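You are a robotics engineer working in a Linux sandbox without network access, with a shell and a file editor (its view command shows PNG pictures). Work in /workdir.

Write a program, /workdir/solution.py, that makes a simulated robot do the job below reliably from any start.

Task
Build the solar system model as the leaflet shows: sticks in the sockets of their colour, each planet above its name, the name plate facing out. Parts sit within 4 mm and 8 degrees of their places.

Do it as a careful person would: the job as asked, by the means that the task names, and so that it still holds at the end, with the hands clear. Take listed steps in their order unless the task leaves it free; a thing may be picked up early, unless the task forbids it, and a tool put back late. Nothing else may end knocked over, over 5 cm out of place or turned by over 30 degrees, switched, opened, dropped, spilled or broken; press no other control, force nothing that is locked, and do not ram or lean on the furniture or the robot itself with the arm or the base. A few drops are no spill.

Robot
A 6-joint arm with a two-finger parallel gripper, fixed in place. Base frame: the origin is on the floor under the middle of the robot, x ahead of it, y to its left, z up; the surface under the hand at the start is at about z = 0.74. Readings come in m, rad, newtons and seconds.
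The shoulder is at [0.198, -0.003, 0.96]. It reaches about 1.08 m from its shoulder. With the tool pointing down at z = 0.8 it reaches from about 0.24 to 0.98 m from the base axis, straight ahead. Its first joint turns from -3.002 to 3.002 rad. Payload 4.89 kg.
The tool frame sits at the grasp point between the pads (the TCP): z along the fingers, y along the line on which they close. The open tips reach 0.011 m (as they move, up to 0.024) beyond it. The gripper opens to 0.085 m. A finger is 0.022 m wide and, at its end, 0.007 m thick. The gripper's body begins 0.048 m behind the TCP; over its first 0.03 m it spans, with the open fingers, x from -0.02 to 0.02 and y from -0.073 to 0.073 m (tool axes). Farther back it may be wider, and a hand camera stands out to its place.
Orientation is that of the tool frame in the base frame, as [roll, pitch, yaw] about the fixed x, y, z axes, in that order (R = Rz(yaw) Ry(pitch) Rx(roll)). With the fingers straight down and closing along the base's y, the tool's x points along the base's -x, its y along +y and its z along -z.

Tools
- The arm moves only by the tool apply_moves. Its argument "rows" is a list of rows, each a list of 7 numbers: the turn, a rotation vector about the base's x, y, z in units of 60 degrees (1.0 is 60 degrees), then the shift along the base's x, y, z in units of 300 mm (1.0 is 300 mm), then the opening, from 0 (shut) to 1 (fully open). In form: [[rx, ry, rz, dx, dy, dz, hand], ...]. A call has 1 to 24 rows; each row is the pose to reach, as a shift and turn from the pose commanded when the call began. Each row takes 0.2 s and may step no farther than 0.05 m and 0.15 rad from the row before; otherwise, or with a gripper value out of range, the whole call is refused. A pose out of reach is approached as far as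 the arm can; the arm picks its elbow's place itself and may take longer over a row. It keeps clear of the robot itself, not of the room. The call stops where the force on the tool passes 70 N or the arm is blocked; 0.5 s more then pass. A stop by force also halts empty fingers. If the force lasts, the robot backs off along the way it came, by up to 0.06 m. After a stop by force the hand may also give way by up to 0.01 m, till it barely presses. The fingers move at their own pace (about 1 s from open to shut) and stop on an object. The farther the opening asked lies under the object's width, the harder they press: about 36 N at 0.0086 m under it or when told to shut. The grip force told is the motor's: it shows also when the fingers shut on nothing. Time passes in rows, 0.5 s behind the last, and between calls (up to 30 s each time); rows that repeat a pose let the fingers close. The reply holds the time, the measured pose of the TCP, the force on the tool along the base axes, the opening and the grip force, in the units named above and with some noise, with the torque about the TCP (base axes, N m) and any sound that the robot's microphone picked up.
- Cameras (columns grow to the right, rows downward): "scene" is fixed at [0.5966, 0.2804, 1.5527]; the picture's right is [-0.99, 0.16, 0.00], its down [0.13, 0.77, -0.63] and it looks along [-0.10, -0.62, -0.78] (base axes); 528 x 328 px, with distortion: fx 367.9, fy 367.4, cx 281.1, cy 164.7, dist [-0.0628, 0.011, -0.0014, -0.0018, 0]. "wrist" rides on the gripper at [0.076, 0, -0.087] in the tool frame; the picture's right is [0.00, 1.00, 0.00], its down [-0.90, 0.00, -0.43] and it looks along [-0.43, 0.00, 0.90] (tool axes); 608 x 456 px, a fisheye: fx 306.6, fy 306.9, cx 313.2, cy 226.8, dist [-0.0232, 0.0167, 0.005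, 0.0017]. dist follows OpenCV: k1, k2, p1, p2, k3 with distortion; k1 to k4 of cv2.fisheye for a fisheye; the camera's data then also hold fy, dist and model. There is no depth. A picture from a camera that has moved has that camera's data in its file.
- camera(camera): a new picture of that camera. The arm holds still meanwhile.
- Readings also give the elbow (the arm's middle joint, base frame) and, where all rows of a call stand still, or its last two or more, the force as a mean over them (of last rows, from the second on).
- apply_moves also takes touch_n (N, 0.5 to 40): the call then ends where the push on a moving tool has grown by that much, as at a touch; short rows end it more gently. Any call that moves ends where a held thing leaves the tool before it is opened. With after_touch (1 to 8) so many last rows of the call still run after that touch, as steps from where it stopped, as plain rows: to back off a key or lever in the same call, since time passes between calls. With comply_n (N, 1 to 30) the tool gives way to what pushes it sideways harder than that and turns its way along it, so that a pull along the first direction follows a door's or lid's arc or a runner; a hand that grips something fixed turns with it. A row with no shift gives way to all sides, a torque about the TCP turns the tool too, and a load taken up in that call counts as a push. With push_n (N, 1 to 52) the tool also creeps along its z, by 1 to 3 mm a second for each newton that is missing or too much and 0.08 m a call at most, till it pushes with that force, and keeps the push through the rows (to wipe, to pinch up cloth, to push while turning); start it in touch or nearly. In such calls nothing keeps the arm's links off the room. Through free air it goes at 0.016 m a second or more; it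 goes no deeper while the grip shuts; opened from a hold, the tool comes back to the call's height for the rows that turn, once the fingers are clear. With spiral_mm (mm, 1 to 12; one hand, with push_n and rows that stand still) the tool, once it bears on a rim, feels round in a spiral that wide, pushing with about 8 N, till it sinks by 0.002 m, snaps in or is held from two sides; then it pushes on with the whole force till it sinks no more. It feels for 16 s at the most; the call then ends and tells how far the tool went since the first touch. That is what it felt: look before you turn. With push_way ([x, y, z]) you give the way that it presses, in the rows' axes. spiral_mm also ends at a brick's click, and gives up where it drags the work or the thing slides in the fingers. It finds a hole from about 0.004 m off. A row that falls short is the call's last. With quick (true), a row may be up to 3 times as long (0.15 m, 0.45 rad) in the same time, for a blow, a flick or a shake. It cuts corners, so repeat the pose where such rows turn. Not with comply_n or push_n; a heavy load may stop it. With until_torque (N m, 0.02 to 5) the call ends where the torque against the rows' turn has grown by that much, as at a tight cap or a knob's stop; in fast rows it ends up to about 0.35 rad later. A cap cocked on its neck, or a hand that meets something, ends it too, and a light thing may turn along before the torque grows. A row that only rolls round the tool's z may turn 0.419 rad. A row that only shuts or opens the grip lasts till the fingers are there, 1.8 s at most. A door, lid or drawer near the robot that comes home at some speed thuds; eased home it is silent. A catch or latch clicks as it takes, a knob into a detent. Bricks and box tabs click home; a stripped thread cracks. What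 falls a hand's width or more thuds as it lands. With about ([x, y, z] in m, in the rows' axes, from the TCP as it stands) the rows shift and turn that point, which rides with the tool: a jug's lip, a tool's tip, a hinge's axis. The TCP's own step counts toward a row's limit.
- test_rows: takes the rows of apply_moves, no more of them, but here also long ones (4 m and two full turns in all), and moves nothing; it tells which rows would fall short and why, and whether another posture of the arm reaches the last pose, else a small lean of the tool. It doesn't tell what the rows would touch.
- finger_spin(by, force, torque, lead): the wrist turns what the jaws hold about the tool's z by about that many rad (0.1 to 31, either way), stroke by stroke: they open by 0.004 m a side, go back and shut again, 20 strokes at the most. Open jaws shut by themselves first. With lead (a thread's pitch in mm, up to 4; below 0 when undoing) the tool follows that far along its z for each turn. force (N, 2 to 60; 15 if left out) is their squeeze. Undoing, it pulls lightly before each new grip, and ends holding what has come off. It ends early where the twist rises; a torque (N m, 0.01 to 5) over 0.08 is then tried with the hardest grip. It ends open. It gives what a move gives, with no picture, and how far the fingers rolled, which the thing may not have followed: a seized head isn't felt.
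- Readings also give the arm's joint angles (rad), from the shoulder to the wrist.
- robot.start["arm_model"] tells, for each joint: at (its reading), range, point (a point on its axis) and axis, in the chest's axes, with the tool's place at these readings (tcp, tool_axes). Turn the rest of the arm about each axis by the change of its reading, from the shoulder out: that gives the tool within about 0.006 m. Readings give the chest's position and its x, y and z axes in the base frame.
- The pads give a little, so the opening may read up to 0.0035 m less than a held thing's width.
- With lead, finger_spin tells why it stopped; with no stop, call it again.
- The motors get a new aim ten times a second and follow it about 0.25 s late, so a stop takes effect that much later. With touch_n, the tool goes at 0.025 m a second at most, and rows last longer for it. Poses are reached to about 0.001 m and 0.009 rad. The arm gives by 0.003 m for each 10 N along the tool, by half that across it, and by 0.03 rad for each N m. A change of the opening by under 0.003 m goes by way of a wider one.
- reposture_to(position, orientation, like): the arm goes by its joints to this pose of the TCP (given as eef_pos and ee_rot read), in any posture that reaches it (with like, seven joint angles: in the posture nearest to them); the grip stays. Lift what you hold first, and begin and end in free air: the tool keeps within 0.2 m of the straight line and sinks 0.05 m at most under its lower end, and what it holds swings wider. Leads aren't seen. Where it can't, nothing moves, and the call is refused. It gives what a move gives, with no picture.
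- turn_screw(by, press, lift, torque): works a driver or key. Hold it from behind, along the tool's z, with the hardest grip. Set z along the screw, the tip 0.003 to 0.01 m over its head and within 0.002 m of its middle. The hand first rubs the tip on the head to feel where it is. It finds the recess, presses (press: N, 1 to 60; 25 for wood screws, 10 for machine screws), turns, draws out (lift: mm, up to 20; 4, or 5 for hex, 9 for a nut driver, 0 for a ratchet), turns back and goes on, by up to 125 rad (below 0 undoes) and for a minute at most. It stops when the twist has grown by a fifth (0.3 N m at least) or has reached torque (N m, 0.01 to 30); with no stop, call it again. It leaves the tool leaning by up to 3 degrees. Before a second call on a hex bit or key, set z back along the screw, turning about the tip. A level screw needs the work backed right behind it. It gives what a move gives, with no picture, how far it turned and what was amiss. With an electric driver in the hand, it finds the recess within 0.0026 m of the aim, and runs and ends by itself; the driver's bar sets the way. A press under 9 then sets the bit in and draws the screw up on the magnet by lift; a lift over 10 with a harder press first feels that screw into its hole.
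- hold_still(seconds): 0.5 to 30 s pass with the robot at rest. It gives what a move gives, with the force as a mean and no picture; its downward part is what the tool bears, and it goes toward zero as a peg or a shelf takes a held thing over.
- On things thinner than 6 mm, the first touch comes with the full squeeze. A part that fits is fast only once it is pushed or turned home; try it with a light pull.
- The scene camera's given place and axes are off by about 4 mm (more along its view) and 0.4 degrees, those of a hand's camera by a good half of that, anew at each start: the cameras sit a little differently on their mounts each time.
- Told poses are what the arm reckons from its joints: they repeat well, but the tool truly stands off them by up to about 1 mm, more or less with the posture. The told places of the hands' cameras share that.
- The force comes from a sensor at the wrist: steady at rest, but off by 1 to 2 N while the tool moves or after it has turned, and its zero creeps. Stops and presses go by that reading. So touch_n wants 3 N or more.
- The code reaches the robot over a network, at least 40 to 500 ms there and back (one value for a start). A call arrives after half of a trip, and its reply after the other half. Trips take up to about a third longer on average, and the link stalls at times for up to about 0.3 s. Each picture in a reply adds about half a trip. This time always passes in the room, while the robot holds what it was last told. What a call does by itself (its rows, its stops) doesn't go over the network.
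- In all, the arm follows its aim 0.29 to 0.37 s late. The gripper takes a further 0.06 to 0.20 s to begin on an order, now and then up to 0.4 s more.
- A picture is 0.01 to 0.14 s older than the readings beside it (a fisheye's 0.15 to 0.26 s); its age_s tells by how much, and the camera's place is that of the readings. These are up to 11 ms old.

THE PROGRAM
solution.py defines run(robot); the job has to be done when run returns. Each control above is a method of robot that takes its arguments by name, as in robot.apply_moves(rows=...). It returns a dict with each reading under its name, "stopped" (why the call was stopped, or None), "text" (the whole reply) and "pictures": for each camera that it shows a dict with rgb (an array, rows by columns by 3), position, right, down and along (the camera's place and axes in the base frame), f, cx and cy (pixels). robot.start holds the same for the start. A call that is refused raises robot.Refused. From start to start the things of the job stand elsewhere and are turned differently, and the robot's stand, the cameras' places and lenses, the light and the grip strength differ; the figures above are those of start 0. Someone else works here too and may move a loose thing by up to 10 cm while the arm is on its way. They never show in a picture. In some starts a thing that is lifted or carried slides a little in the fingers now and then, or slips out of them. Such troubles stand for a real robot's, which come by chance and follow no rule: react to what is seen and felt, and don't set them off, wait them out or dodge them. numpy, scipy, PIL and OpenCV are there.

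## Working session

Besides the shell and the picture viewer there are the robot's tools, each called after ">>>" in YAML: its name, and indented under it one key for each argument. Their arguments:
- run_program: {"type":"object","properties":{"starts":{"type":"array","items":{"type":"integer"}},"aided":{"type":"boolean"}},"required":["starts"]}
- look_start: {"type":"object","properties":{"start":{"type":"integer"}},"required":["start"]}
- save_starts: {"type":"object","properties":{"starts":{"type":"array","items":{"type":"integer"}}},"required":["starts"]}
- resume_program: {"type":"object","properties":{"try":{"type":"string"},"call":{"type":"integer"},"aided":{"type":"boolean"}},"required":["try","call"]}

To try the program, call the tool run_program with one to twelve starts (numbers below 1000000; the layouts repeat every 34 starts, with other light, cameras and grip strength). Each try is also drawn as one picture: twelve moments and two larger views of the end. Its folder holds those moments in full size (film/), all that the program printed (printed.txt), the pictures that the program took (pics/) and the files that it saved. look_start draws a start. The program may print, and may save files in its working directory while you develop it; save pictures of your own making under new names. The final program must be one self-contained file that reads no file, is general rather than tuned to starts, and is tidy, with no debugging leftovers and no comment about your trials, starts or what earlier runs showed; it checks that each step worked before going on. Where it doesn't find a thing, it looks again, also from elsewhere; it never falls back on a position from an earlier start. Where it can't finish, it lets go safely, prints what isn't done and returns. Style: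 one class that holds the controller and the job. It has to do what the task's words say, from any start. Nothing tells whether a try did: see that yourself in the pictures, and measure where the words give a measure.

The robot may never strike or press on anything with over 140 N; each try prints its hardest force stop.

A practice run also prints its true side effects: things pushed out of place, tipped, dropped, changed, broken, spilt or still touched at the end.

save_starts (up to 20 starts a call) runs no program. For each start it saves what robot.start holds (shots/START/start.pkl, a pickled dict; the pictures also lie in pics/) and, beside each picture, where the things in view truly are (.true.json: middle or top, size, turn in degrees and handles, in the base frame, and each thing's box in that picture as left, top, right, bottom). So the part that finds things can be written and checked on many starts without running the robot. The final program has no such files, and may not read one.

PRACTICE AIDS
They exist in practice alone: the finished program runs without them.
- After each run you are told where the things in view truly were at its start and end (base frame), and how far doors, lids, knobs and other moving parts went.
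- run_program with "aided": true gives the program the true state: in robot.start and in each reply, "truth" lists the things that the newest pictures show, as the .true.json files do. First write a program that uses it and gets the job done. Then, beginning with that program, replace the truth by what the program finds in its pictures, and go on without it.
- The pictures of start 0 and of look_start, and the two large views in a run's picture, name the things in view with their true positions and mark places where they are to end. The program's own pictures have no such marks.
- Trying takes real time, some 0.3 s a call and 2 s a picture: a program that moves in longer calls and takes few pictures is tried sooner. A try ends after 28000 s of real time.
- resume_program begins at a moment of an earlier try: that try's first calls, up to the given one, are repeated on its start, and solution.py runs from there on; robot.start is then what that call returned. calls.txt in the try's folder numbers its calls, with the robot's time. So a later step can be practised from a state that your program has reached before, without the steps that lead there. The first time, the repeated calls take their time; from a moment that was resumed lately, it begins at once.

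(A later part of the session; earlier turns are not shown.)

View /workdir/v/a.png

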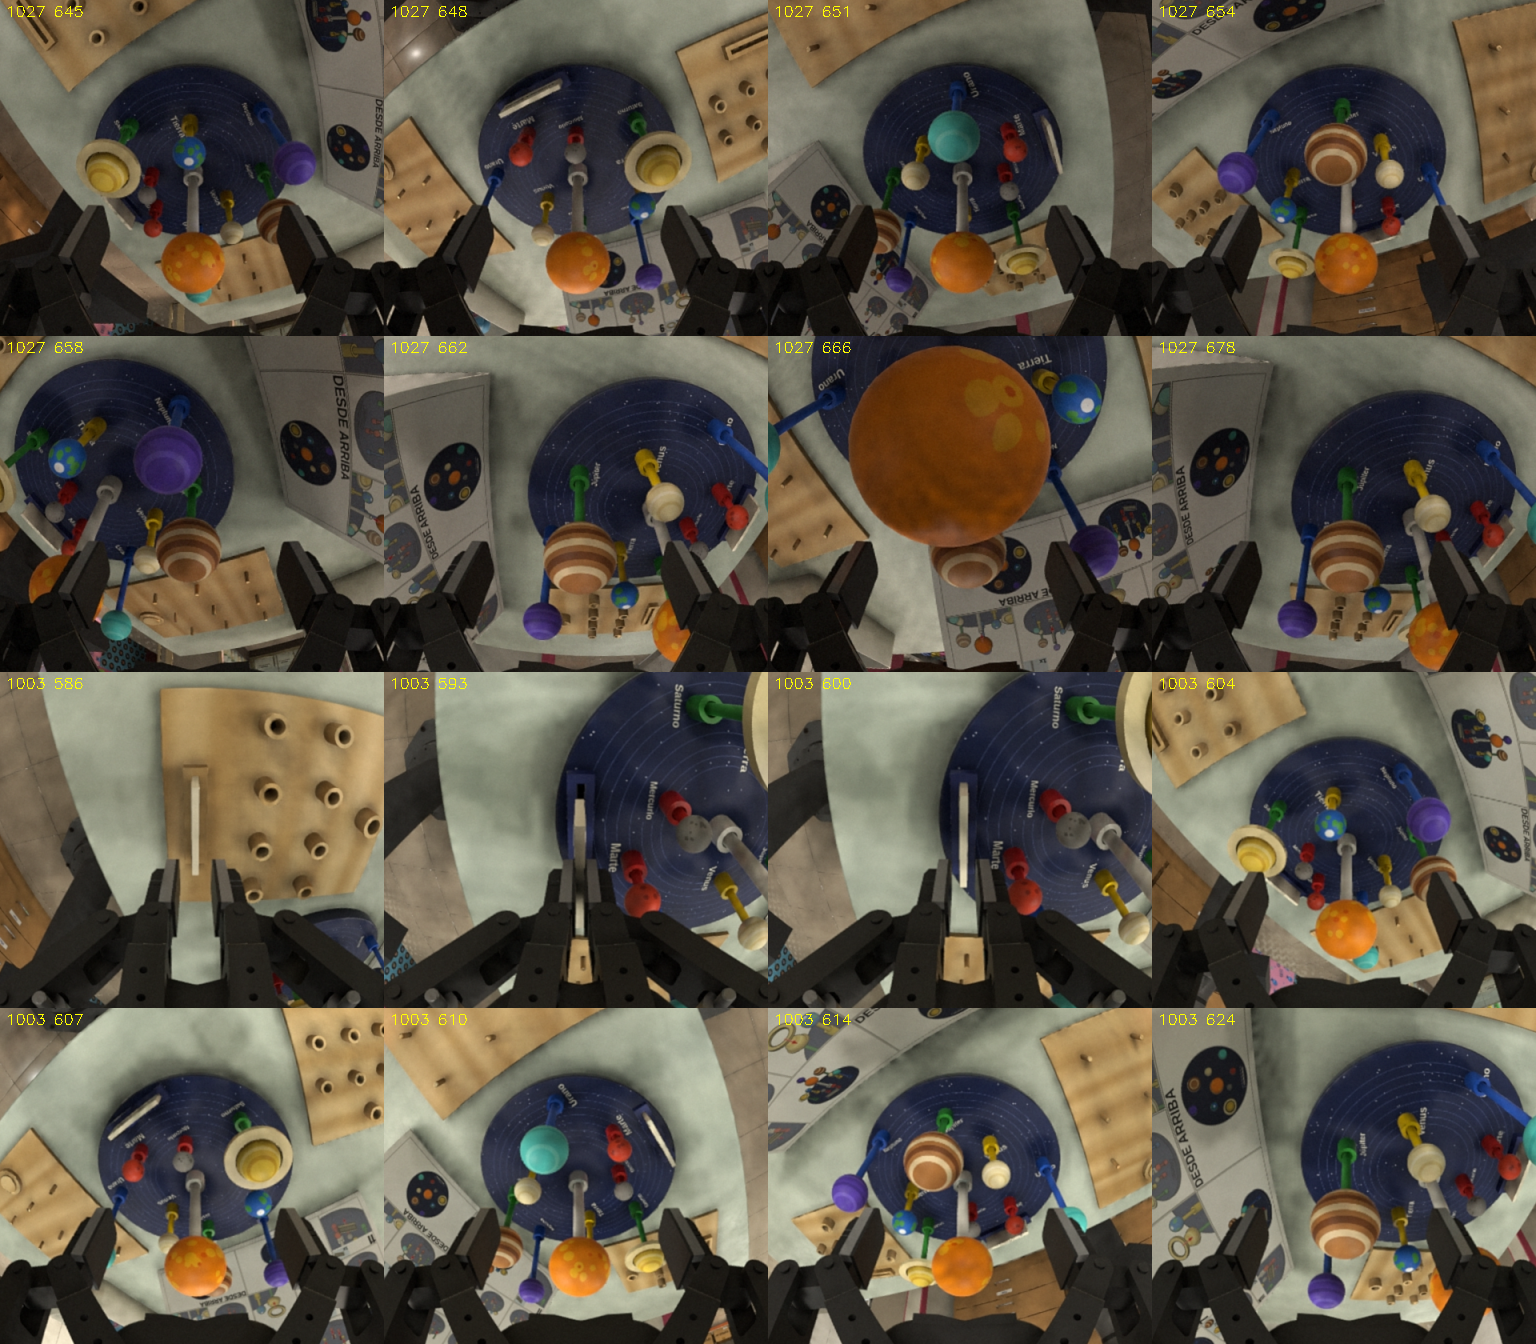

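>>> run_program:
  starts: [2046,2049,2051,2058,2059,2061,2062,2065,2067,2068,2070,2073]

```text
start 2046: the program ran to its end; ended at 5839 s after 1877 calls; force stops 0; side effects: none; picture: runs/038_start2046/film.png
truly, at the start (base frame, m): starry model base middle [0.605, -0.363, 0.759], turned -132.0 degrees; red stick middle [0.725, -0.152, 0.773], turned -135.0 degrees; grey planet middle [0.329, -0.728, 0.75], turned 49.0 degrees; yellow stick middle [0.799, -0.156, 0.783], turned -135.0 degrees; cream planet middle [0.409, -0.487, 0.761], turned -133.0 degrees; yellow stick middle [0.795, -0.081, 0.783], turned -135.0 degrees; blue planet middle [0.271, -0.704, 0.754], turned -42.0 degrees; red stick middle [0.728, -0.226, 0.773], turned -135.0 degrees; red planet middle [0.31, -0.574, 0.759], turned -149.0 degrees; green stick middle [0.834, -0.12, 0.793], turned -135.0 degrees; brown planet middle [0.34, -0.65, 0.771], turned -147.0 degrees; planet ring middle [0.277, -0.482, 0.758], turned -135.0 degrees; green stick middle [0.689, -0.188, 0.793], turned -135.0 degrees; yellow planet middle [0.364, -0.418, 0.766], turned 170.0 degrees; blue stick middle [0.76, -0.117, 0.803], turned -135.0 degrees; teal planet middle [0.359, -0.325, 0.757], turned -15.0 degrees
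truly, at the end (base frame, m): starry model base middle [0.605, -0.363, 0.759], turned -132.0 degrees; red stick middle [0.725, -0.152, 0.773], turned -135.0 degrees; grey planet middle [0.329, -0.728, 0.75], turned 49.0 degrees; yellow stick middle [0.682, 0.011, 0.775], turned -160.0 degrees; cream planet middle [0.409, -0.487, 0.761], turned -133.0 degrees; yellow stick middle [0.801, 0.052, 0.775], turned -120.0 degrees; blue planet middle [0.271, -0.704, 0.754], turned -42.0 degrees; red stick middle [0.728, -0.226, 0.773], turned -135.0 degrees; red planet middle [0.31, -0.574, 0.759], turned -149.0 degrees; green stick middle [0.644, -0.444, 0.803], turned 105.0 degrees; brown planet middle [0.34, -0.65, 0.771], turned -147.0 degrees; planet ring middle [0.277, -0.482, 0.758], turned -135.0 degrees; green stick middle [0.689, -0.188, 0.793], turned -135.0 degrees; yellow planet middle [0.364, -0.418, 0.766], turned 170.0 degrees; blue stick middle [0.715, -0.401, 0.813], turned 179.0 degrees; teal planet middle [0.359, -0.325, 0.757], turned -15.0 degrees
Not done: red stick of Mars, red stick of Mercury, yellow stick of Earth, yellow stick of Venus, green stick of Saturn, blue stick of Uranus, Mars, Mercury, Earth, Venus, Saturn, Jupiter, Neptune, Uranus, ring, white stick of Sun, Sun, name plate

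start 2049: the program ran to its end; ended at 977 s after 576 calls; force stops 0; side effects: none; picture: runs/038_start2049/film.png
truly, at the start (base frame, m): starry model base middle [0.62, -0.243, 0.759], turned -132.0 degrees; red stick middle [0.765, -0.049, 0.773], turned -138.0 degrees; grey planet middle [0.359, -0.611, 0.75], turned -137.0 degrees; yellow stick middle [0.839, -0.056, 0.783], turned -138.0 degrees; cream planet middle [0.454, -0.294, 0.753], turned 72.0 degrees; yellow stick middle [0.839, 0.018, 0.783], turned -138.0 degrees; blue planet middle [0.224, -0.366, 0.754], turned 106.0 degrees; red stick middle [0.765, -0.124, 0.773], turned -138.0 degrees; red planet middle [0.408, -0.404, 0.759], turned 167.0 degrees; green stick middle [0.876, -0.023, 0.793], turned -138.0 degrees; brown planet middle [0.294, -0.583, 0.763], turned 56.0 degrees; planet ring middle [0.312, -0.376, 0.758], turned -135.0 degrees; green stick middle [0.728, -0.083, 0.793], turned -138.0 degrees; yellow planet middle [0.244, -0.516, 0.758], turned -65.0 degrees; blue stick middle [0.802, -0.016, 0.803], turned -138.0 degrees; teal planet middle [0.376, -0.682, 0.757], turned -51.0 degrees
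truly, at the end (base frame, m): starry model base middle [0.62, -0.243, 0.759], turned -132.0 degrees; grey planet middle [0.597, -0.195, 0.806], turned -136.0 degrees; cream planet middle [0.6, -0.302, 0.829], turned 166.0 degrees; yellow stick middle [0.683, -0.213, 0.793], turned -138.0 degrees; blue planet middle [0.683, -0.213, 0.83], turned 107.0 degrees; red planet middle [0.545, -0.217, 0.807], turned 167.0 degrees; green stick middle [0.659, -0.325, 0.803], turned -137.0 degrees; brown planet middle [0.659, -0.327, 0.859], turned 55.0 degrees; planet ring middle [0.654, -0.15, 0.853], turned -165.0 degrees; green stick middle [0.653, -0.15, 0.803], turned -138.0 degrees; yellow planet middle [0.653, -0.15, 0.854], turned -70.0 degrees; blue stick middle [0.731, -0.282, 0.813], turned -138.0 degrees; teal planet middle [0.522, -0.291, 0.873], turned -51.0 degrees; blue stick middle [0.523, -0.29, 0.813], turned -138.0 degrees; purple planet middle [0.731, -0.282, 0.872], turned -1.0 degrees; white post middle [0.62, -0.243, 0.823], turned -138.0 degrees
The model is complete.

start 2051: the program ran to its end; ended at 982 s after 571 calls; force stops 0; side effects: none; picture: runs/038_start2051/film.png
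truly, at the start (base frame, m): starry model base middle [0.557, -0.394, 0.759], turned -134.0 degrees; red stick middle [0.71, -0.215, 0.773], turned -134.0 degrees; grey planet middle [0.485, -0.726, 0.75], turned 135.0 degrees; yellow stick middle [0.784, -0.218, 0.783], turned -134.0 degrees; cream planet middle [0.279, -0.633, 0.761], turned 78.0 degrees; yellow stick middle [0.78, -0.144, 0.783], turned -134.0 degrees; blue planet middle [0.439, -0.583, 0.762], turned -90.0 degrees; red stick middle [0.714, -0.289, 0.773], turned -134.0 degrees; red planet middle [0.29, -0.779, 0.751], turned -11.0 degrees; green stick middle [0.819, -0.182, 0.793], turned -134.0 degrees; brown planet middle [0.343, -0.732, 0.779], turned -135.0 degrees; planet ring middle [0.242, -0.518, 0.758], turned -135.0 degrees; green stick middle [0.675, -0.251, 0.793], turned -134.0 degrees; yellow planet middle [0.547, -0.706, 0.759], turned 55.0 degrees; blue stick middle [0.745, -0.179, 0.803], turned -134.0 degrees; teal planet middle [0.192, -0.713, 0.757], turned 157.0 degrees
truly, at the end (base frame, m): starry model base middle [0.557, -0.394, 0.759], turned -134.0 degrees; grey planet middle [0.535, -0.345, 0.806], turned 150.0 degrees; cream planet middle [0.535, -0.452, 0.829], turned 78.0 degrees; yellow stick middle [0.622, -0.366, 0.793], turned -135.0 degrees; blue planet middle [0.622, -0.366, 0.83], turned -90.0 degrees; red planet middle [0.483, -0.365, 0.807], turned -1.0 degrees; brown planet middle [0.595, -0.475, 0.859], turned -135.0 degrees; planet ring middle [0.593, -0.302, 0.853], turned -90.0 degrees; green stick middle [0.593, -0.302, 0.803], turned -135.0 degrees; yellow planet middle [0.593, -0.301, 0.854], turned 7.0 degrees; blue stick middle [0.666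, -0.437, 0.813], turned -134.0 degrees; teal planet middle [0.459, -0.438, 0.873], turned 158.0 degrees; blue stick middle [0.459, -0.437, 0.813], turned -150.0 degrees; purple planet middle [0.666, -0.436, 0.872], turned -45.0 degrees; white post middle [0.557, -0.394, 0.823], turned -134.0 degrees; sun ball middle [0.557, -0.394, 0.899], turned -136.0 degrees
The model is complete.

start 2058: the program ran to its end; ended at 1024 s after 548 calls; force stops 0; side effects: none; picture: runs/038_start2058/film.png
truly, at the start (base frame, m): starry model base middle [0.581, -0.329, 0.759], turned 44.0 degrees; red stick middle [0.706, -0.123, 0.773], turned -133.0 degrees; grey planet middle [0.508, -0.576, 0.75], turned 29.0 degrees; yellow stick middle [0.78, -0.124, 0.783], turned -133.0 degrees; cream planet middle [0.282, -0.637, 0.761], turned 32.0 degrees; yellow stick middle [0.774, -0.05, 0.783], turned -133.0 degrees; blue planet middle [0.362, -0.404, 0.762], turned 125.0 degrees; red stick middle [0.712, -0.197, 0.773], turned -133.0 degrees; red planet middle [0.321, -0.321, 0.751], turned 107.0 degrees; green stick middle [0.814, -0.087, 0.793], turned -133.0 degrees; brown planet middle [0.315, -0.567, 0.771], turned -116.0 degrees; planet ring middle [0.242, -0.447, 0.758], turned -135.0 degrees; green stick middle [0.671, -0.159, 0.793], turned -133.0 degrees; yellow planet middle [0.451, -0.466, 0.76], turned 157.0 degrees; blue stick middle [0.74, -0.086, 0.803], turned -133.0 degrees; teal planet middle [0.25, -0.699, 0.757], turned -100.0 degrees
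truly, at the end (base frame, m): starry model base middle [0.581, -0.329, 0.759], turned 44.0 degrees; grey planet middle [0.6, -0.379, 0.806], turned 28.0 degrees; yellow stick middle [0.605, -0.272, 0.793], turned -133.0 degrees; cream planet middle [0.606, -0.272, 0.829], turned 32.0 degrees; yellow stick middle [0.516, -0.355, 0.793], turned -133.0 degrees; blue planet middle [0.515, -0.354, 0.83], turned 125.0 degrees; red planet middle [0.654, -0.36, 0.807], turned 107.0 degrees; green stick middle [0.547, -0.246, 0.803], turned -133.0 degrees; brown planet middle [0.547, -0.247, 0.859], turned -116.0 degrees; planet ring middle [0.541, -0.419, 0.853], turned -135.0 degrees; yellow planet middle [0.541, -0.419, 0.854], turned 153.0 degrees; blue stick middle [0.473, -0.282, 0.813], turned -133.0 degrees; teal planet middle [0.681, -0.29, 0.873], turned -100.0 degrees; blue stick middle [0.681, -0.289, 0.813], turned -133.0 degrees; purple planet middle [0.474, -0.283, 0.872], turned 58.0 degrees; white post middle [0.58, -0.329, 0.823], turned -133.0 degrees
The model is complete.

start 2059: the program ran to its end; ended at 895 s after 540 calls; force stops 0; side effects: none; picture: runs/038_start2059/film.png
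truly, at the start (base frame, m): starry model base middle [0.473, 0.12, 0.759], turned -89.0 degrees; red stick middle [0.411, 0.353, 0.773], turned -87.0 degrees; grey planet middle [0.461, -0.216, 0.758], turned 66.0 degrees; yellow stick middle [0.464, 0.405, 0.783], turned -87.0 degrees; cream planet middle [0.355, -0.35, 0.753], turned -173.0 degrees; yellow stick middle [0.406, 0.452, 0.783], turned -87.0 degrees; blue planet middle [0.361, -0.131, 0.762], turned -47.0 degrees; red stick middle [0.469, 0.305, 0.773], turned -87.0 degrees; red planet middle [0.413, -0.103, 0.759], turned -98.0 degrees; green stick middle [0.461, 0.455, 0.793], turned -87.0 degrees; brown planet middle [0.549, -0.305, 0.771], turned 29.0 degrees; planet ring middle [0.337, -0.195, 0.758], turned -90.0 degrees; green stick middle [0.414, 0.303, 0.793], turned -87.0 degrees; yellow planet middle [0.532, -0.121, 0.767], turned -145.0 degrees; blue stick middle [0.409, 0.402, 0.803], turned -87.0 degrees; teal planet middle [0.418, -0.304, 0.765], turned 88.0 degrees
truly, at the end (base frame, m): starry model base middle [0.473, 0.12, 0.759], turned -89.0 degrees; grey planet middle [0.422, 0.14, 0.806], turned 65.0 degrees; cream planet middle [0.497, 0.063, 0.829], turned -173.0 degrees; yellow stick middle [0.499, 0.185, 0.793], turned -90.0 degrees; blue planet middle [0.498, 0.185, 0.83], turned -45.0 degrees; red planet middle [0.399, 0.089, 0.807], turned -128.0 degrees; green stick middle [0.556, 0.087, 0.803], turned -87.0 degrees; brown planet middle [0.556, 0.087, 0.859], turned 29.0 degrees; planet ring middle [0.434, 0.211, 0.853], turned -90.0 degrees; green stick middle [0.434, 0.211, 0.803], turned -88.0 degrees; yellow planet middle [0.434, 0.211, 0.854], turned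 -137.0 degrees; blue stick middle [0.581, 0.166, 0.813], turned -88.0 degrees; teal planet middle [0.433, 0.02, 0.873], turned 88.0 degrees; blue stick middle [0.432, 0.02, 0.813], turned -108.0 degrees; purple planet middle [0.58, 0.166, 0.872], turned 140.0 degrees; white post middle [0.473, 0.12, 0.823], turned -87.0 degrees
The model is complete.

start 2061: the program ran to its end; ended at 1016 s after 520 calls; force stops 0; side effects: none; picture: runs/038_start2061/film.png
truly, at the start (base frame, m): starry model base middle [0.522, -0.281, 0.759], turned 135.0 degrees; red stick middle [0.668, -0.077, 0.773], turned -137.0 degrees; grey planet middle [0.255, -0.592, 0.758], turned -132.0 degrees; yellow stick middle [0.742, -0.083, 0.783], turned -137.0 degrees; cream planet middle [0.144, -0.542, 0.753], turned -59.0 degrees; yellow stick middle [0.741, -0.009, 0.783], turned -137.0 degrees; blue planet middle [0.225, -0.559, 0.762], turned -37.0 degrees; red stick middle [0.669, -0.152, 0.773], turned -137.0 degrees; red planet middle [0.338, -0.591, 0.759], turned 69.0 degrees; green stick middle [0.779, -0.049, 0.793], turned -137.0 degrees; brown planet middle [0.311, -0.663, 0.771], turned 41.0 degrees; planet ring middle [0.206, -0.412, 0.758], turned -135.0 degrees; green stick middle [0.631, -0.112, 0.793], turned -137.0 degrees; yellow planet middle [0.414, -0.479, 0.766], turned 57.0 degrees; blue stick middle [0.705, -0.043, 0.803], turned -137.0 degrees; teal planet middle [0.252, -0.335, 0.765], turned 128.0 degrees
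truly, at the end (base frame, m): starry model base middle [0.522, -0.281, 0.759], turned 135.0 degrees; grey planet middle [0.573, -0.26, 0.806], turned -176.0 degrees; yellow stick middle [0.465, -0.257, 0.793], turned -137.0 degrees; cream planet middle [0.465, -0.257, 0.829], turned -59.0 degrees; blue planet middle [0.549, -0.345, 0.83], turned -37.0 degrees; red planet middle [0.553, -0.207, 0.807], turned 23.0 degrees; green stick middle [0.44, -0.314, 0.803], turned -136.0 degrees; brown planet middle [0.44, -0.314, 0.859], turned 40.0 degrees; planet ring middle [0.614, -0.318, 0.853], turned -134.0 degrees; green stick middle [0.614, -0.319, 0.803], turned -137.0 degrees; yellow planet middle [0.614, -0.318, 0.854], turned 59.0 degrees; blue stick middle [0.477, -0.389, 0.813], turned -136.0 degrees; teal planet middle [0.481, -0.181, 0.873], turned 129.0 degrees; blue stick middle [0.481, -0.181, 0.813], turned -137.0 degrees; purple planet middle [0.477, -0.388, 0.872], turned -103.0 degrees; white post middle [0.522, -0.281, 0.823], turned -137.0 degrees
The model is complete.

start 2062: the program ran to its end; ended at 1049 s after 558 calls; force stops 0; side effects: none; picture: runs/038_start2062/film.png
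truly, at the start (base frame, m): starry model base middle [0.598, -0.303, 0.759], turned -140.0 degrees; red stick middle [0.738, -0.082, 0.773], turned -141.0 degrees; grey planet middle [0.474, -0.635, 0.75], turned -164.0 degrees; yellow stick middle [0.811, -0.094, 0.783], turned -141.0 degrees; cream planet middle [0.204, -0.532, 0.753], turned -62.0 degrees; yellow stick middle [0.816, -0.019, 0.783], turned -141.0 degrees; blue planet middle [0.435, -0.207, 0.754], turned -45.0 degrees; red stick middle [0.733, -0.156, 0.773], turned -141.0 degrees; red planet middle [0.287, -0.505, 0.759], turned 117.0 degrees; green stick middle [0.851, -0.062, 0.793], turned -141.0 degrees; brown planet middle [0.357, -0.646, 0.771], turned -180.0 degrees; planet ring middle [0.277, -0.412, 0.758], turned -135.0 degrees; green stick middle [0.699, -0.113, 0.793], turned -141.0 degrees; yellow planet middle [0.283, -0.617, 0.758], turned 31.0 degrees; blue stick middle [0.777, -0.051, 0.803], turned -141.0 degrees; teal planet middle [0.209, -0.441, 0.765], turned -9.0 degrees
truly, at the end (base frame, m): starry model base middle [0.598, -0.303, 0.759], turned -140.0 degrees; grey planet middle [0.582, -0.251, 0.806], turned 166.0 degrees; yellow stick middle [0.57, -0.358, 0.793], turned -141.0 degrees; cream planet middle [0.57, -0.357, 0.829], turned -62.0 degrees; yellow stick middle [0.665, -0.282, 0.793], turned -142.0 degrees; blue planet middle [0.666, -0.282, 0.83], turned -45.0 degrees; red planet middle [0.528, -0.266, 0.807], turned -168.0 degrees; brown planet middle [0.627, -0.387, 0.859], turned -179.0 degrees; planet ring middle [0.644, -0.214, 0.853], turned -105.0 degrees; green stick middle [0.644, -0.215, 0.803], turned -142.0 degrees; yellow planet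 middle [0.645, -0.215, 0.854], turned 26.0 degrees; blue stick middle [0.702, -0.357, 0.813], turned -141.0 degrees; teal planet middle [0.496, -0.335, 0.873], turned -9.0 degrees; blue stick middle [0.496, -0.335, 0.813], turned -141.0 degrees; purple planet middle [0.702, -0.357, 0.872], turned -26.0 degrees; white post middle [0.598, -0.303, 0.823], turned -142.0 degrees
The model is complete.

start 2065: the program ran to its end; ended at 1007 s after 555 calls; force stops 0; side effects: none; picture: runs/038_start2065/film.png
truly, at the start (base frame, m): starry model base middle [0.582, -0.383, 0.759], turned -139.0 degrees; grey planet middle [0.371, -0.536, 0.758], turned -40.0 degrees; yellow stick middle [0.801, -0.149, 0.783], turned -125.0 degrees; cream planet middle [0.204, -0.617, 0.753], turned -52.0 degrees; yellow stick middle [0.785, -0.077, 0.783], turned -125.0 degrees; blue planet middle [0.334, -0.449, 0.762], turned 40.0 degrees; red planet middle [0.427, -0.273, 0.751], turned 56.0 degrees; green stick middle [0.83, -0.108, 0.793], turned -125.0 degrees; brown planet middle [0.289, -0.392, 0.763], turned 47.0 degrees; planet ring middle [0.277, -0.482, 0.758], turned -135.0 degrees; green stick middle [0.699, -0.201, 0.793], turned -125.0 degrees; yellow planet middle [0.51, -0.697, 0.758], turned -150.0 degrees; blue stick middle [0.756, -0.118, 0.803], turned -125.0 degrees; teal planet middle [0.308, -0.739, 0.757], turned -175.0 degrees; blue stick middle [0.773, -0.191, 0.803], turned -125.0 degrees; purple planet middle [0.115, -0.625, 0.757], turned -102.0 degrees
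truly, at the end (base frame, m): starry model base middle [0.582, -0.383, 0.759], turned -139.0 degrees; grey planet middle [0.565, -0.332, 0.806], turned -40.0 degrees; cream planet middle [0.555, -0.438, 0.829], turned -53.0 degrees; yellow stick middle [0.648, -0.36, 0.793], turned -125.0 degrees; blue planet middle [0.648, -0.36, 0.83], turned 40.0 degrees; red planet middle [0.51, -0.348, 0.807], turned 87.0 degrees; brown planet middle [0.61, -0.469, 0.859], turned 47.0 degrees; planet ring middle [0.625, -0.293, 0.853], turned 180.0 degrees; yellow planet middle [0.625, -0.294, 0.854], turned -154.0 degrees; blue stick middle [0.687, -0.434, 0.813], turned -125.0 degrees; teal planet middle [0.48, -0.417, 0.873], turned -175.0 degrees; blue stick middle [0.48, -0.417, 0.813], turned -140.0 degrees; purple planet middle [0.687, -0.433, 0.872], turned -124.0 degrees; white post middle [0.582, -0.383, 0.823], turned -125.0 degrees; sun ball middle [0.582, -0.382, 0.899], turned -135.0 degrees; name plate middle [0.505, -0.296, 0.775], turned -139.0 degrees
The model is complete.

start 2067: the program ran to its end; ended at 1013 s after 551 calls; force stops 0; side effects: none; picture: runs/038_start2067/film.png
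truly, at the start (base frame, m): starry model base middle [0.558, -0.182, 0.759], turned -137.0 degrees; red stick middle [0.691, 0.039, 0.773], turned -138.0 degrees; grey planet middle [0.213, -0.493, 0.75], turned -155.0 degrees; yellow stick middle [0.765, 0.032, 0.783], turned -138.0 degrees; cream planet middle [0.438, -0.417, 0.761], turned 35.0 degrees; yellow stick middle [0.766, 0.106, 0.783], turned -138.0 degrees; blue planet middle [0.158, -0.316, 0.754], turned 36.0 degrees; red stick middle [0.691, -0.035, 0.773], turned -138.0 degrees; red planet middle [0.135, -0.421, 0.751], turned 24.0 degrees; green stick middle [0.803, 0.065, 0.793], turned -138.0 degrees; brown planet middle [0.346, -0.556, 0.771], turned 70.0 degrees; planet ring middle [0.242, -0.306, 0.758], turned -135.0 degrees; green stick middle [0.654, 0.006, 0.793], turned -138.0 degrees; yellow planet middle [0.33, -0.374, 0.766], turned 126.0 degrees; blue stick middle [0.729, 0.073, 0.803], turned -138.0 degrees; teal planet middle [0.319, -0.248, 0.765], turned -75.0 degrees
truly, at the end (base frame, m): starry model base middle [0.559, -0.182, 0.759], turned -137.0 degrees; grey planet middle [0.54, -0.131, 0.806], turned 53.0 degrees; yellow stick middle [0.533, -0.238, 0.793], turned -137.0 degrees; cream planet middle [0.533, -0.238, 0.829], turned 35.0 degrees; yellow stick middle [0.624, -0.158, 0.793], turned -139.0 degrees; blue planet middle [0.625, -0.157, 0.83], turned 36.0 degrees; red planet middle [0.486, -0.148, 0.807], turned 25.0 degrees; brown planet middle [0.592, -0.265, 0.859], turned 70.0 degrees; planet ring middle [0.601, -0.091, 0.853], turned 136.0 degrees; green stick middle [0.6, -0.092, 0.803], turned -138.0 degrees; yellow planet middle [0.6, -0.092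, 0.854], turned 124.0 degrees; blue stick middle [0.665, -0.231, 0.813], turned -139.0 degrees; teal planet middle [0.457, -0.22, 0.873], turned -75.0 degrees; blue stick middle [0.457, -0.219, 0.813], turned -139.0 degrees; purple planet middle [0.665, -0.231, 0.872], turned 62.0 degrees; white post middle [0.558, -0.182, 0.823], turned -138.0 degrees
The model is complete.

start 2068: the program ran to its end; ended at 1024 s after 588 calls; force stops 0; side effects: none; picture: runs/038_start2068/film.png
truly, at the start (base frame, m): starry model base middle [0.558, -0.187, 0.759], turned -134.0 degrees; red stick middle [0.735, -0.009, 0.773], turned -135.0 degrees; grey planet middle [0.3, -0.281, 0.758], turned 149.0 degrees; yellow stick middle [0.809, -0.012, 0.783], turned -135.0 degrees; cream planet middle [0.283, -0.553, 0.753], turned 74.0 degrees; yellow stick middle [0.805, 0.062, 0.783], turned -135.0 degrees; blue planet middle [0.413, -0.219, 0.754], turned 118.0 degrees; red stick middle [0.738, -0.083, 0.773], turned -135.0 degrees; red planet middle [0.171, -0.362, 0.751], turned 87.0 degrees; green stick middle [0.844, 0.023, 0.793], turned -135.0 degrees; brown planet middle [0.3, -0.472, 0.771], turned 167.0 degrees; planet ring middle [0.277, -0.341, 0.758], turned -135.0 degrees; green stick middle [0.699, -0.044, 0.793], turned -135.0 degrees; yellow planet middle [0.498, -0.416, 0.766], turned -103.0 degrees; blue stick middle [0.77, 0.027, 0.803], turned -135.0 degrees; teal planet middle [0.53, -0.487, 0.757], turned 143.0 degrees
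truly, at the end (base frame, m): starry model base middle [0.558, -0.187, 0.759], turned -134.0 degrees; grey planet middle [0.537, -0.138, 0.806], turned 127.0 degrees; cream planet middle [0.536, -0.244, 0.829], turned 74.0 degrees; yellow stick middle [0.622, -0.159, 0.793], turned -135.0 degrees; blue planet middle [0.623, -0.159, 0.83], turned 85.0 degrees; red planet middle [0.484, -0.158, 0.807], turned 87.0 degrees; green stick middle [0.595, -0.269, 0.803], turned -135.0 degrees; brown planet middle [0.596, -0.268, 0.859], turned 167.0 degrees; planet ring middle [0.594, -0.094, 0.853], turned -120.0 degrees; green stick middle [0.594, -0.095, 0.803], turned -135.0 degrees; yellow planet middle [0.595, -0.095, 0.854], turned -110.0 degrees; blue stick middle [0.667, -0.23, 0.813], turned -135.0 degrees; teal planet middle [0.46, -0.23, 0.873], turned 144.0 degrees; blue stick middle [0.46, -0.23, 0.813], turned -136.0 degrees; purple planet middle [0.667, -0.229, 0.872], turned -148.0 degrees; white post middle [0.558, -0.187, 0.823], turned -134.0 degrees
The model is complete.

start 2070: the program ran to its end; ended at 862 s after 518 calls; force stops 0; side effects: none; picture: runs/038_start2070/film.png
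truly, at the start (base frame, m): starry model base middle [0.508, -0.312, 0.759], turned -135.0 degrees; red stick middle [0.635, -0.098, 0.773], turned -128.0 degrees; grey planet middle [0.281, -0.298, 0.75], turned 13.0 degrees; yellow stick middle [0.709, -0.092, 0.783], turned -128.0 degrees; cream planet middle [0.17, -0.35, 0.753], turned 0.0 degrees; yellow stick middle [0.696, -0.018, 0.783], turned -128.0 degrees; blue planet middle [0.279, -0.579, 0.762], turned -150.0 degrees; red stick middle [0.648, -0.171, 0.773], turned -128.0 degrees; red planet middle [0.26, -0.465, 0.759], turned -145.0 degrees; green stick middle [0.74, -0.052, 0.793], turned -128.0 degrees; brown planet middle [0.238, -0.661, 0.763], turned -50.0 degrees; planet ring middle [0.206, -0.412, 0.758], turned -135.0 degrees; green stick middle [0.605, -0.137, 0.793], turned -128.0 degrees; yellow planet middle [0.237, -0.528, 0.766], turned -19.0 degrees; blue stick middle [0.666, -0.058, 0.803], turned -128.0 degrees; teal planet middle [0.303, -0.433, 0.765], turned 167.0 degrees
truly, at the end (base frame, m): starry model base middle [0.508, -0.312, 0.759], turned -135.0 degrees; grey planet middle [0.487, -0.262, 0.806], turned 11.0 degrees; cream planet middle [0.485, -0.37, 0.829], turned 0.0 degrees; yellow stick middle [0.573, -0.285, 0.793], turned -128.0 degrees; blue planet middle [0.573, -0.285, 0.83], turned -151.0 degrees; red planet middle [0.434, -0.282, 0.807], turned -145.0 degrees; green stick middle [0.543, -0.394, 0.803], turned -128.0 degrees; brown planet middle [0.544, -0.393, 0.859], turned -51.0 degrees; planet ring middle [0.545, -0.219, 0.853], turned -136.0 degrees; green stick middle [0.545, -0.22, 0.803], turned -127.0 degrees; yellow planet middle [0.545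, -0.22, 0.854], turned 16.0 degrees; blue stick middle [0.617, -0.356, 0.813], turned -128.0 degrees; teal planet middle [0.409, -0.354, 0.873], turned 164.0 degrees; blue stick middle [0.409, -0.354, 0.813], turned -143.0 degrees; purple planet middle [0.617, -0.356, 0.872], turned 128.0 degrees; white post middle [0.508, -0.312, 0.823], turned -129.0 degrees
The model is complete.

start 2073: the program ran to its end; ended at 964 s after 603 calls; force stops 0; side effects: none; picture: runs/038_start2073/film.png
truly, at the start (base frame, m): starry model base middle [0.44, -0.283, 0.759], turned -131.0 degrees; red stick middle [0.613, -0.095, 0.773], turned -133.0 degrees; grey planet middle [0.202, -0.319, 0.758], turned 61.0 degrees; yellow stick middle [0.688, -0.097, 0.783], turned -133.0 degrees; cream planet middle [0.3, -0.536, 0.761], turned -21.0 degrees; yellow stick middle [0.682, -0.022, 0.783], turned -133.0 degrees; blue planet middle [0.178, -0.491, 0.762], turned 128.0 degrees; red stick middle [0.619, -0.169, 0.773], turned -133.0 degrees; red planet middle [0.114, -0.577, 0.751], turned -65.0 degrees; green stick middle [0.722, -0.06, 0.793], turned -133.0 degrees; brown planet middle [0.141, -0.747, 0.763], turned -179.0 degrees; planet ring middle [0.138, -0.409, 0.758], turned -136.0 degrees; green stick middle [0.579, -0.131, 0.793], turned -133.0 degrees; yellow planet middle [0.357, -0.466, 0.766], turned 135.0 degrees; blue stick middle [0.648, -0.059, 0.803], turned -133.0 degrees; teal planet middle [0.25, -0.416, 0.765], turned -88.0 degrees
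truly, at the end (base frame, m): starry model base middle [0.44, -0.283, 0.759], turned -131.0 degrees; grey planet middle [0.416, -0.234, 0.806], turned 47.0 degrees; yellow stick middle [0.421, -0.342, 0.793], turned -134.0 degrees; cream planet middle [0.421, -0.341, 0.829], turned -20.0 degrees; yellow stick middle [0.503, -0.251, 0.793], turned -133.0 degrees; blue planet middle [0.503, -0.251, 0.83], turned 128.0 degrees; red planet middle [0.364, -0.258, 0.807], turned -64.0 degrees; green stick middle [0.481, -0.363, 0.803], turned -134.0 degrees; brown planet middle [0.481, -0.362, 0.859], turned -166.0 degrees; planet ring middle [0.47, -0.189, 0.853], turned -136.0 degrees; green stick middle [0.471, -0.188, 0.803], turned -133.0 degrees; yellow planet middle [0.471, -0.189, 0.854], turned 128.0 degrees; blue stick middle [0.552, -0.319, 0.813], turned -133.0 degrees; teal planet middle [0.344, -0.331, 0.873], turned -88.0 degrees; blue stick middle [0.344, -0.331, 0.813], turned -164.0 degrees; purple planet middle [0.551, -0.319, 0.872], turned 139.0 degrees
The model is complete.
```

```bash
cd /workdir; cmp solution.py final_037.py && echo same; cat > t55.py <<'E'
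import cv2,glob,numpy as np
fs=sorted(glob.glob('runs/038_start2046/pics/*_wrist.png'),key=lambda n:int(n.split('/')[-1].split('_')[0]))[:20]
ims=[cv2.resize(cv2.imread(f),(320,240),interpolation=cv2.INTER_AREA) for f in fs]
cv2.imwrite('v/a.png',np.vstack([np.hstack(ims[i:i+5]) for i in range(0,20,5)]))
E
timeout 20 python3 t55.py
```

```text
same
```

View /workdir/runs/038_start2046/film.png

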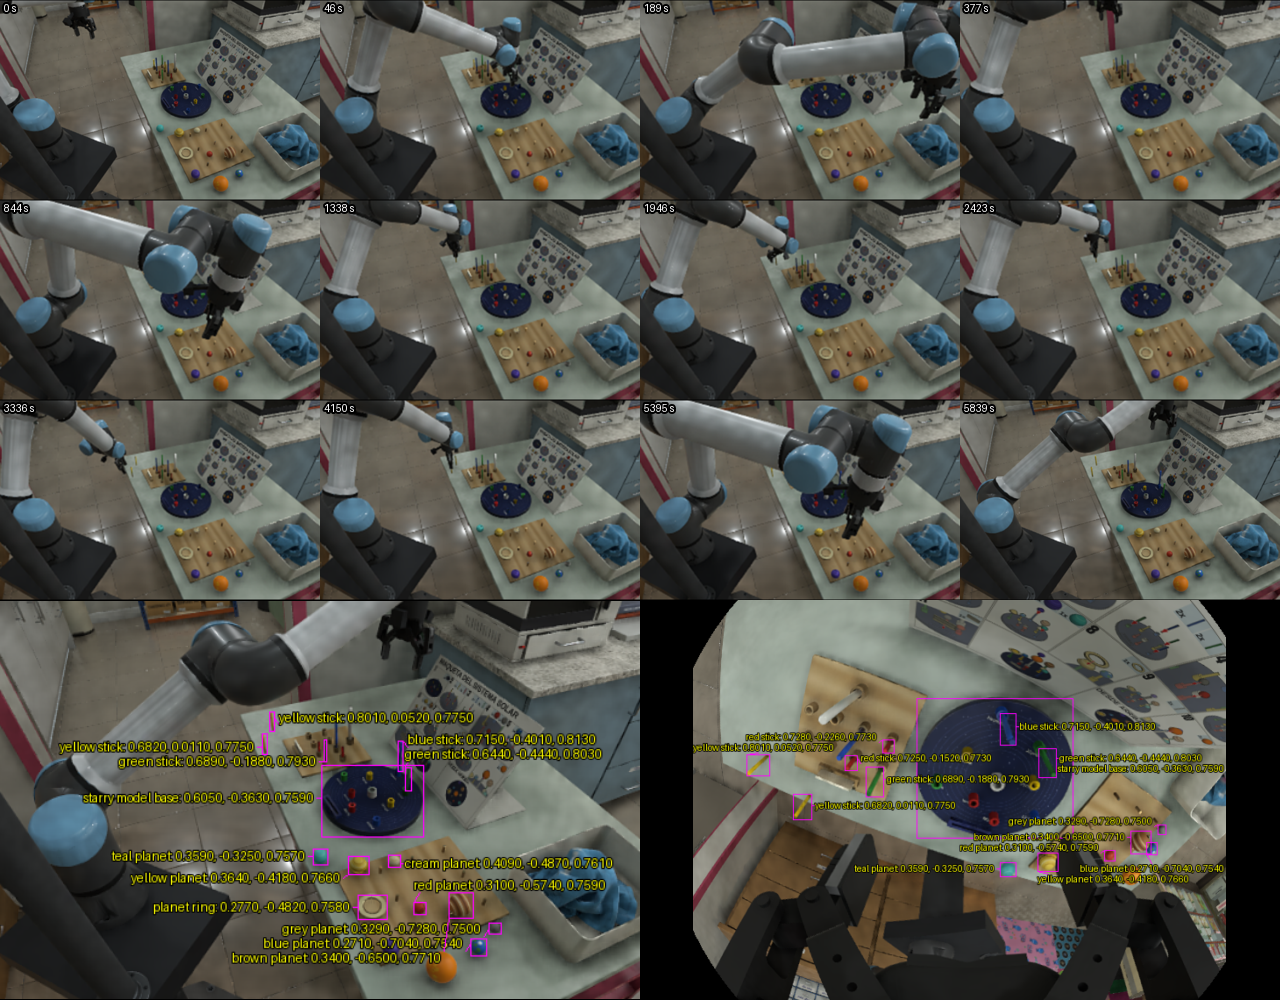

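View /workdir/v/a.png

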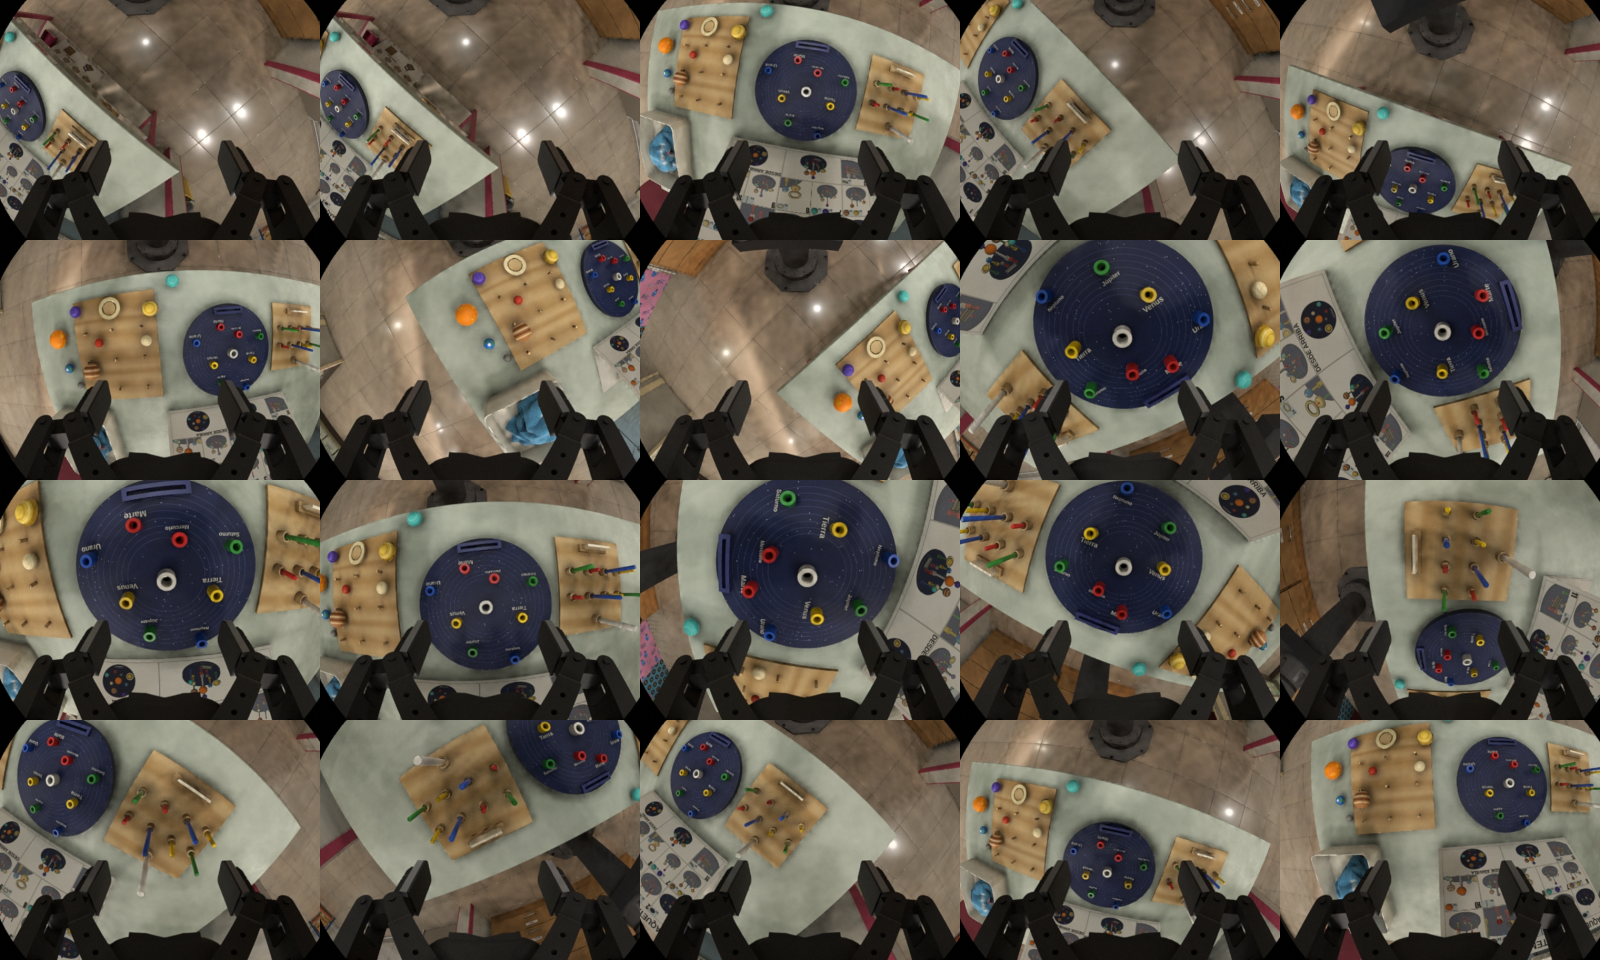

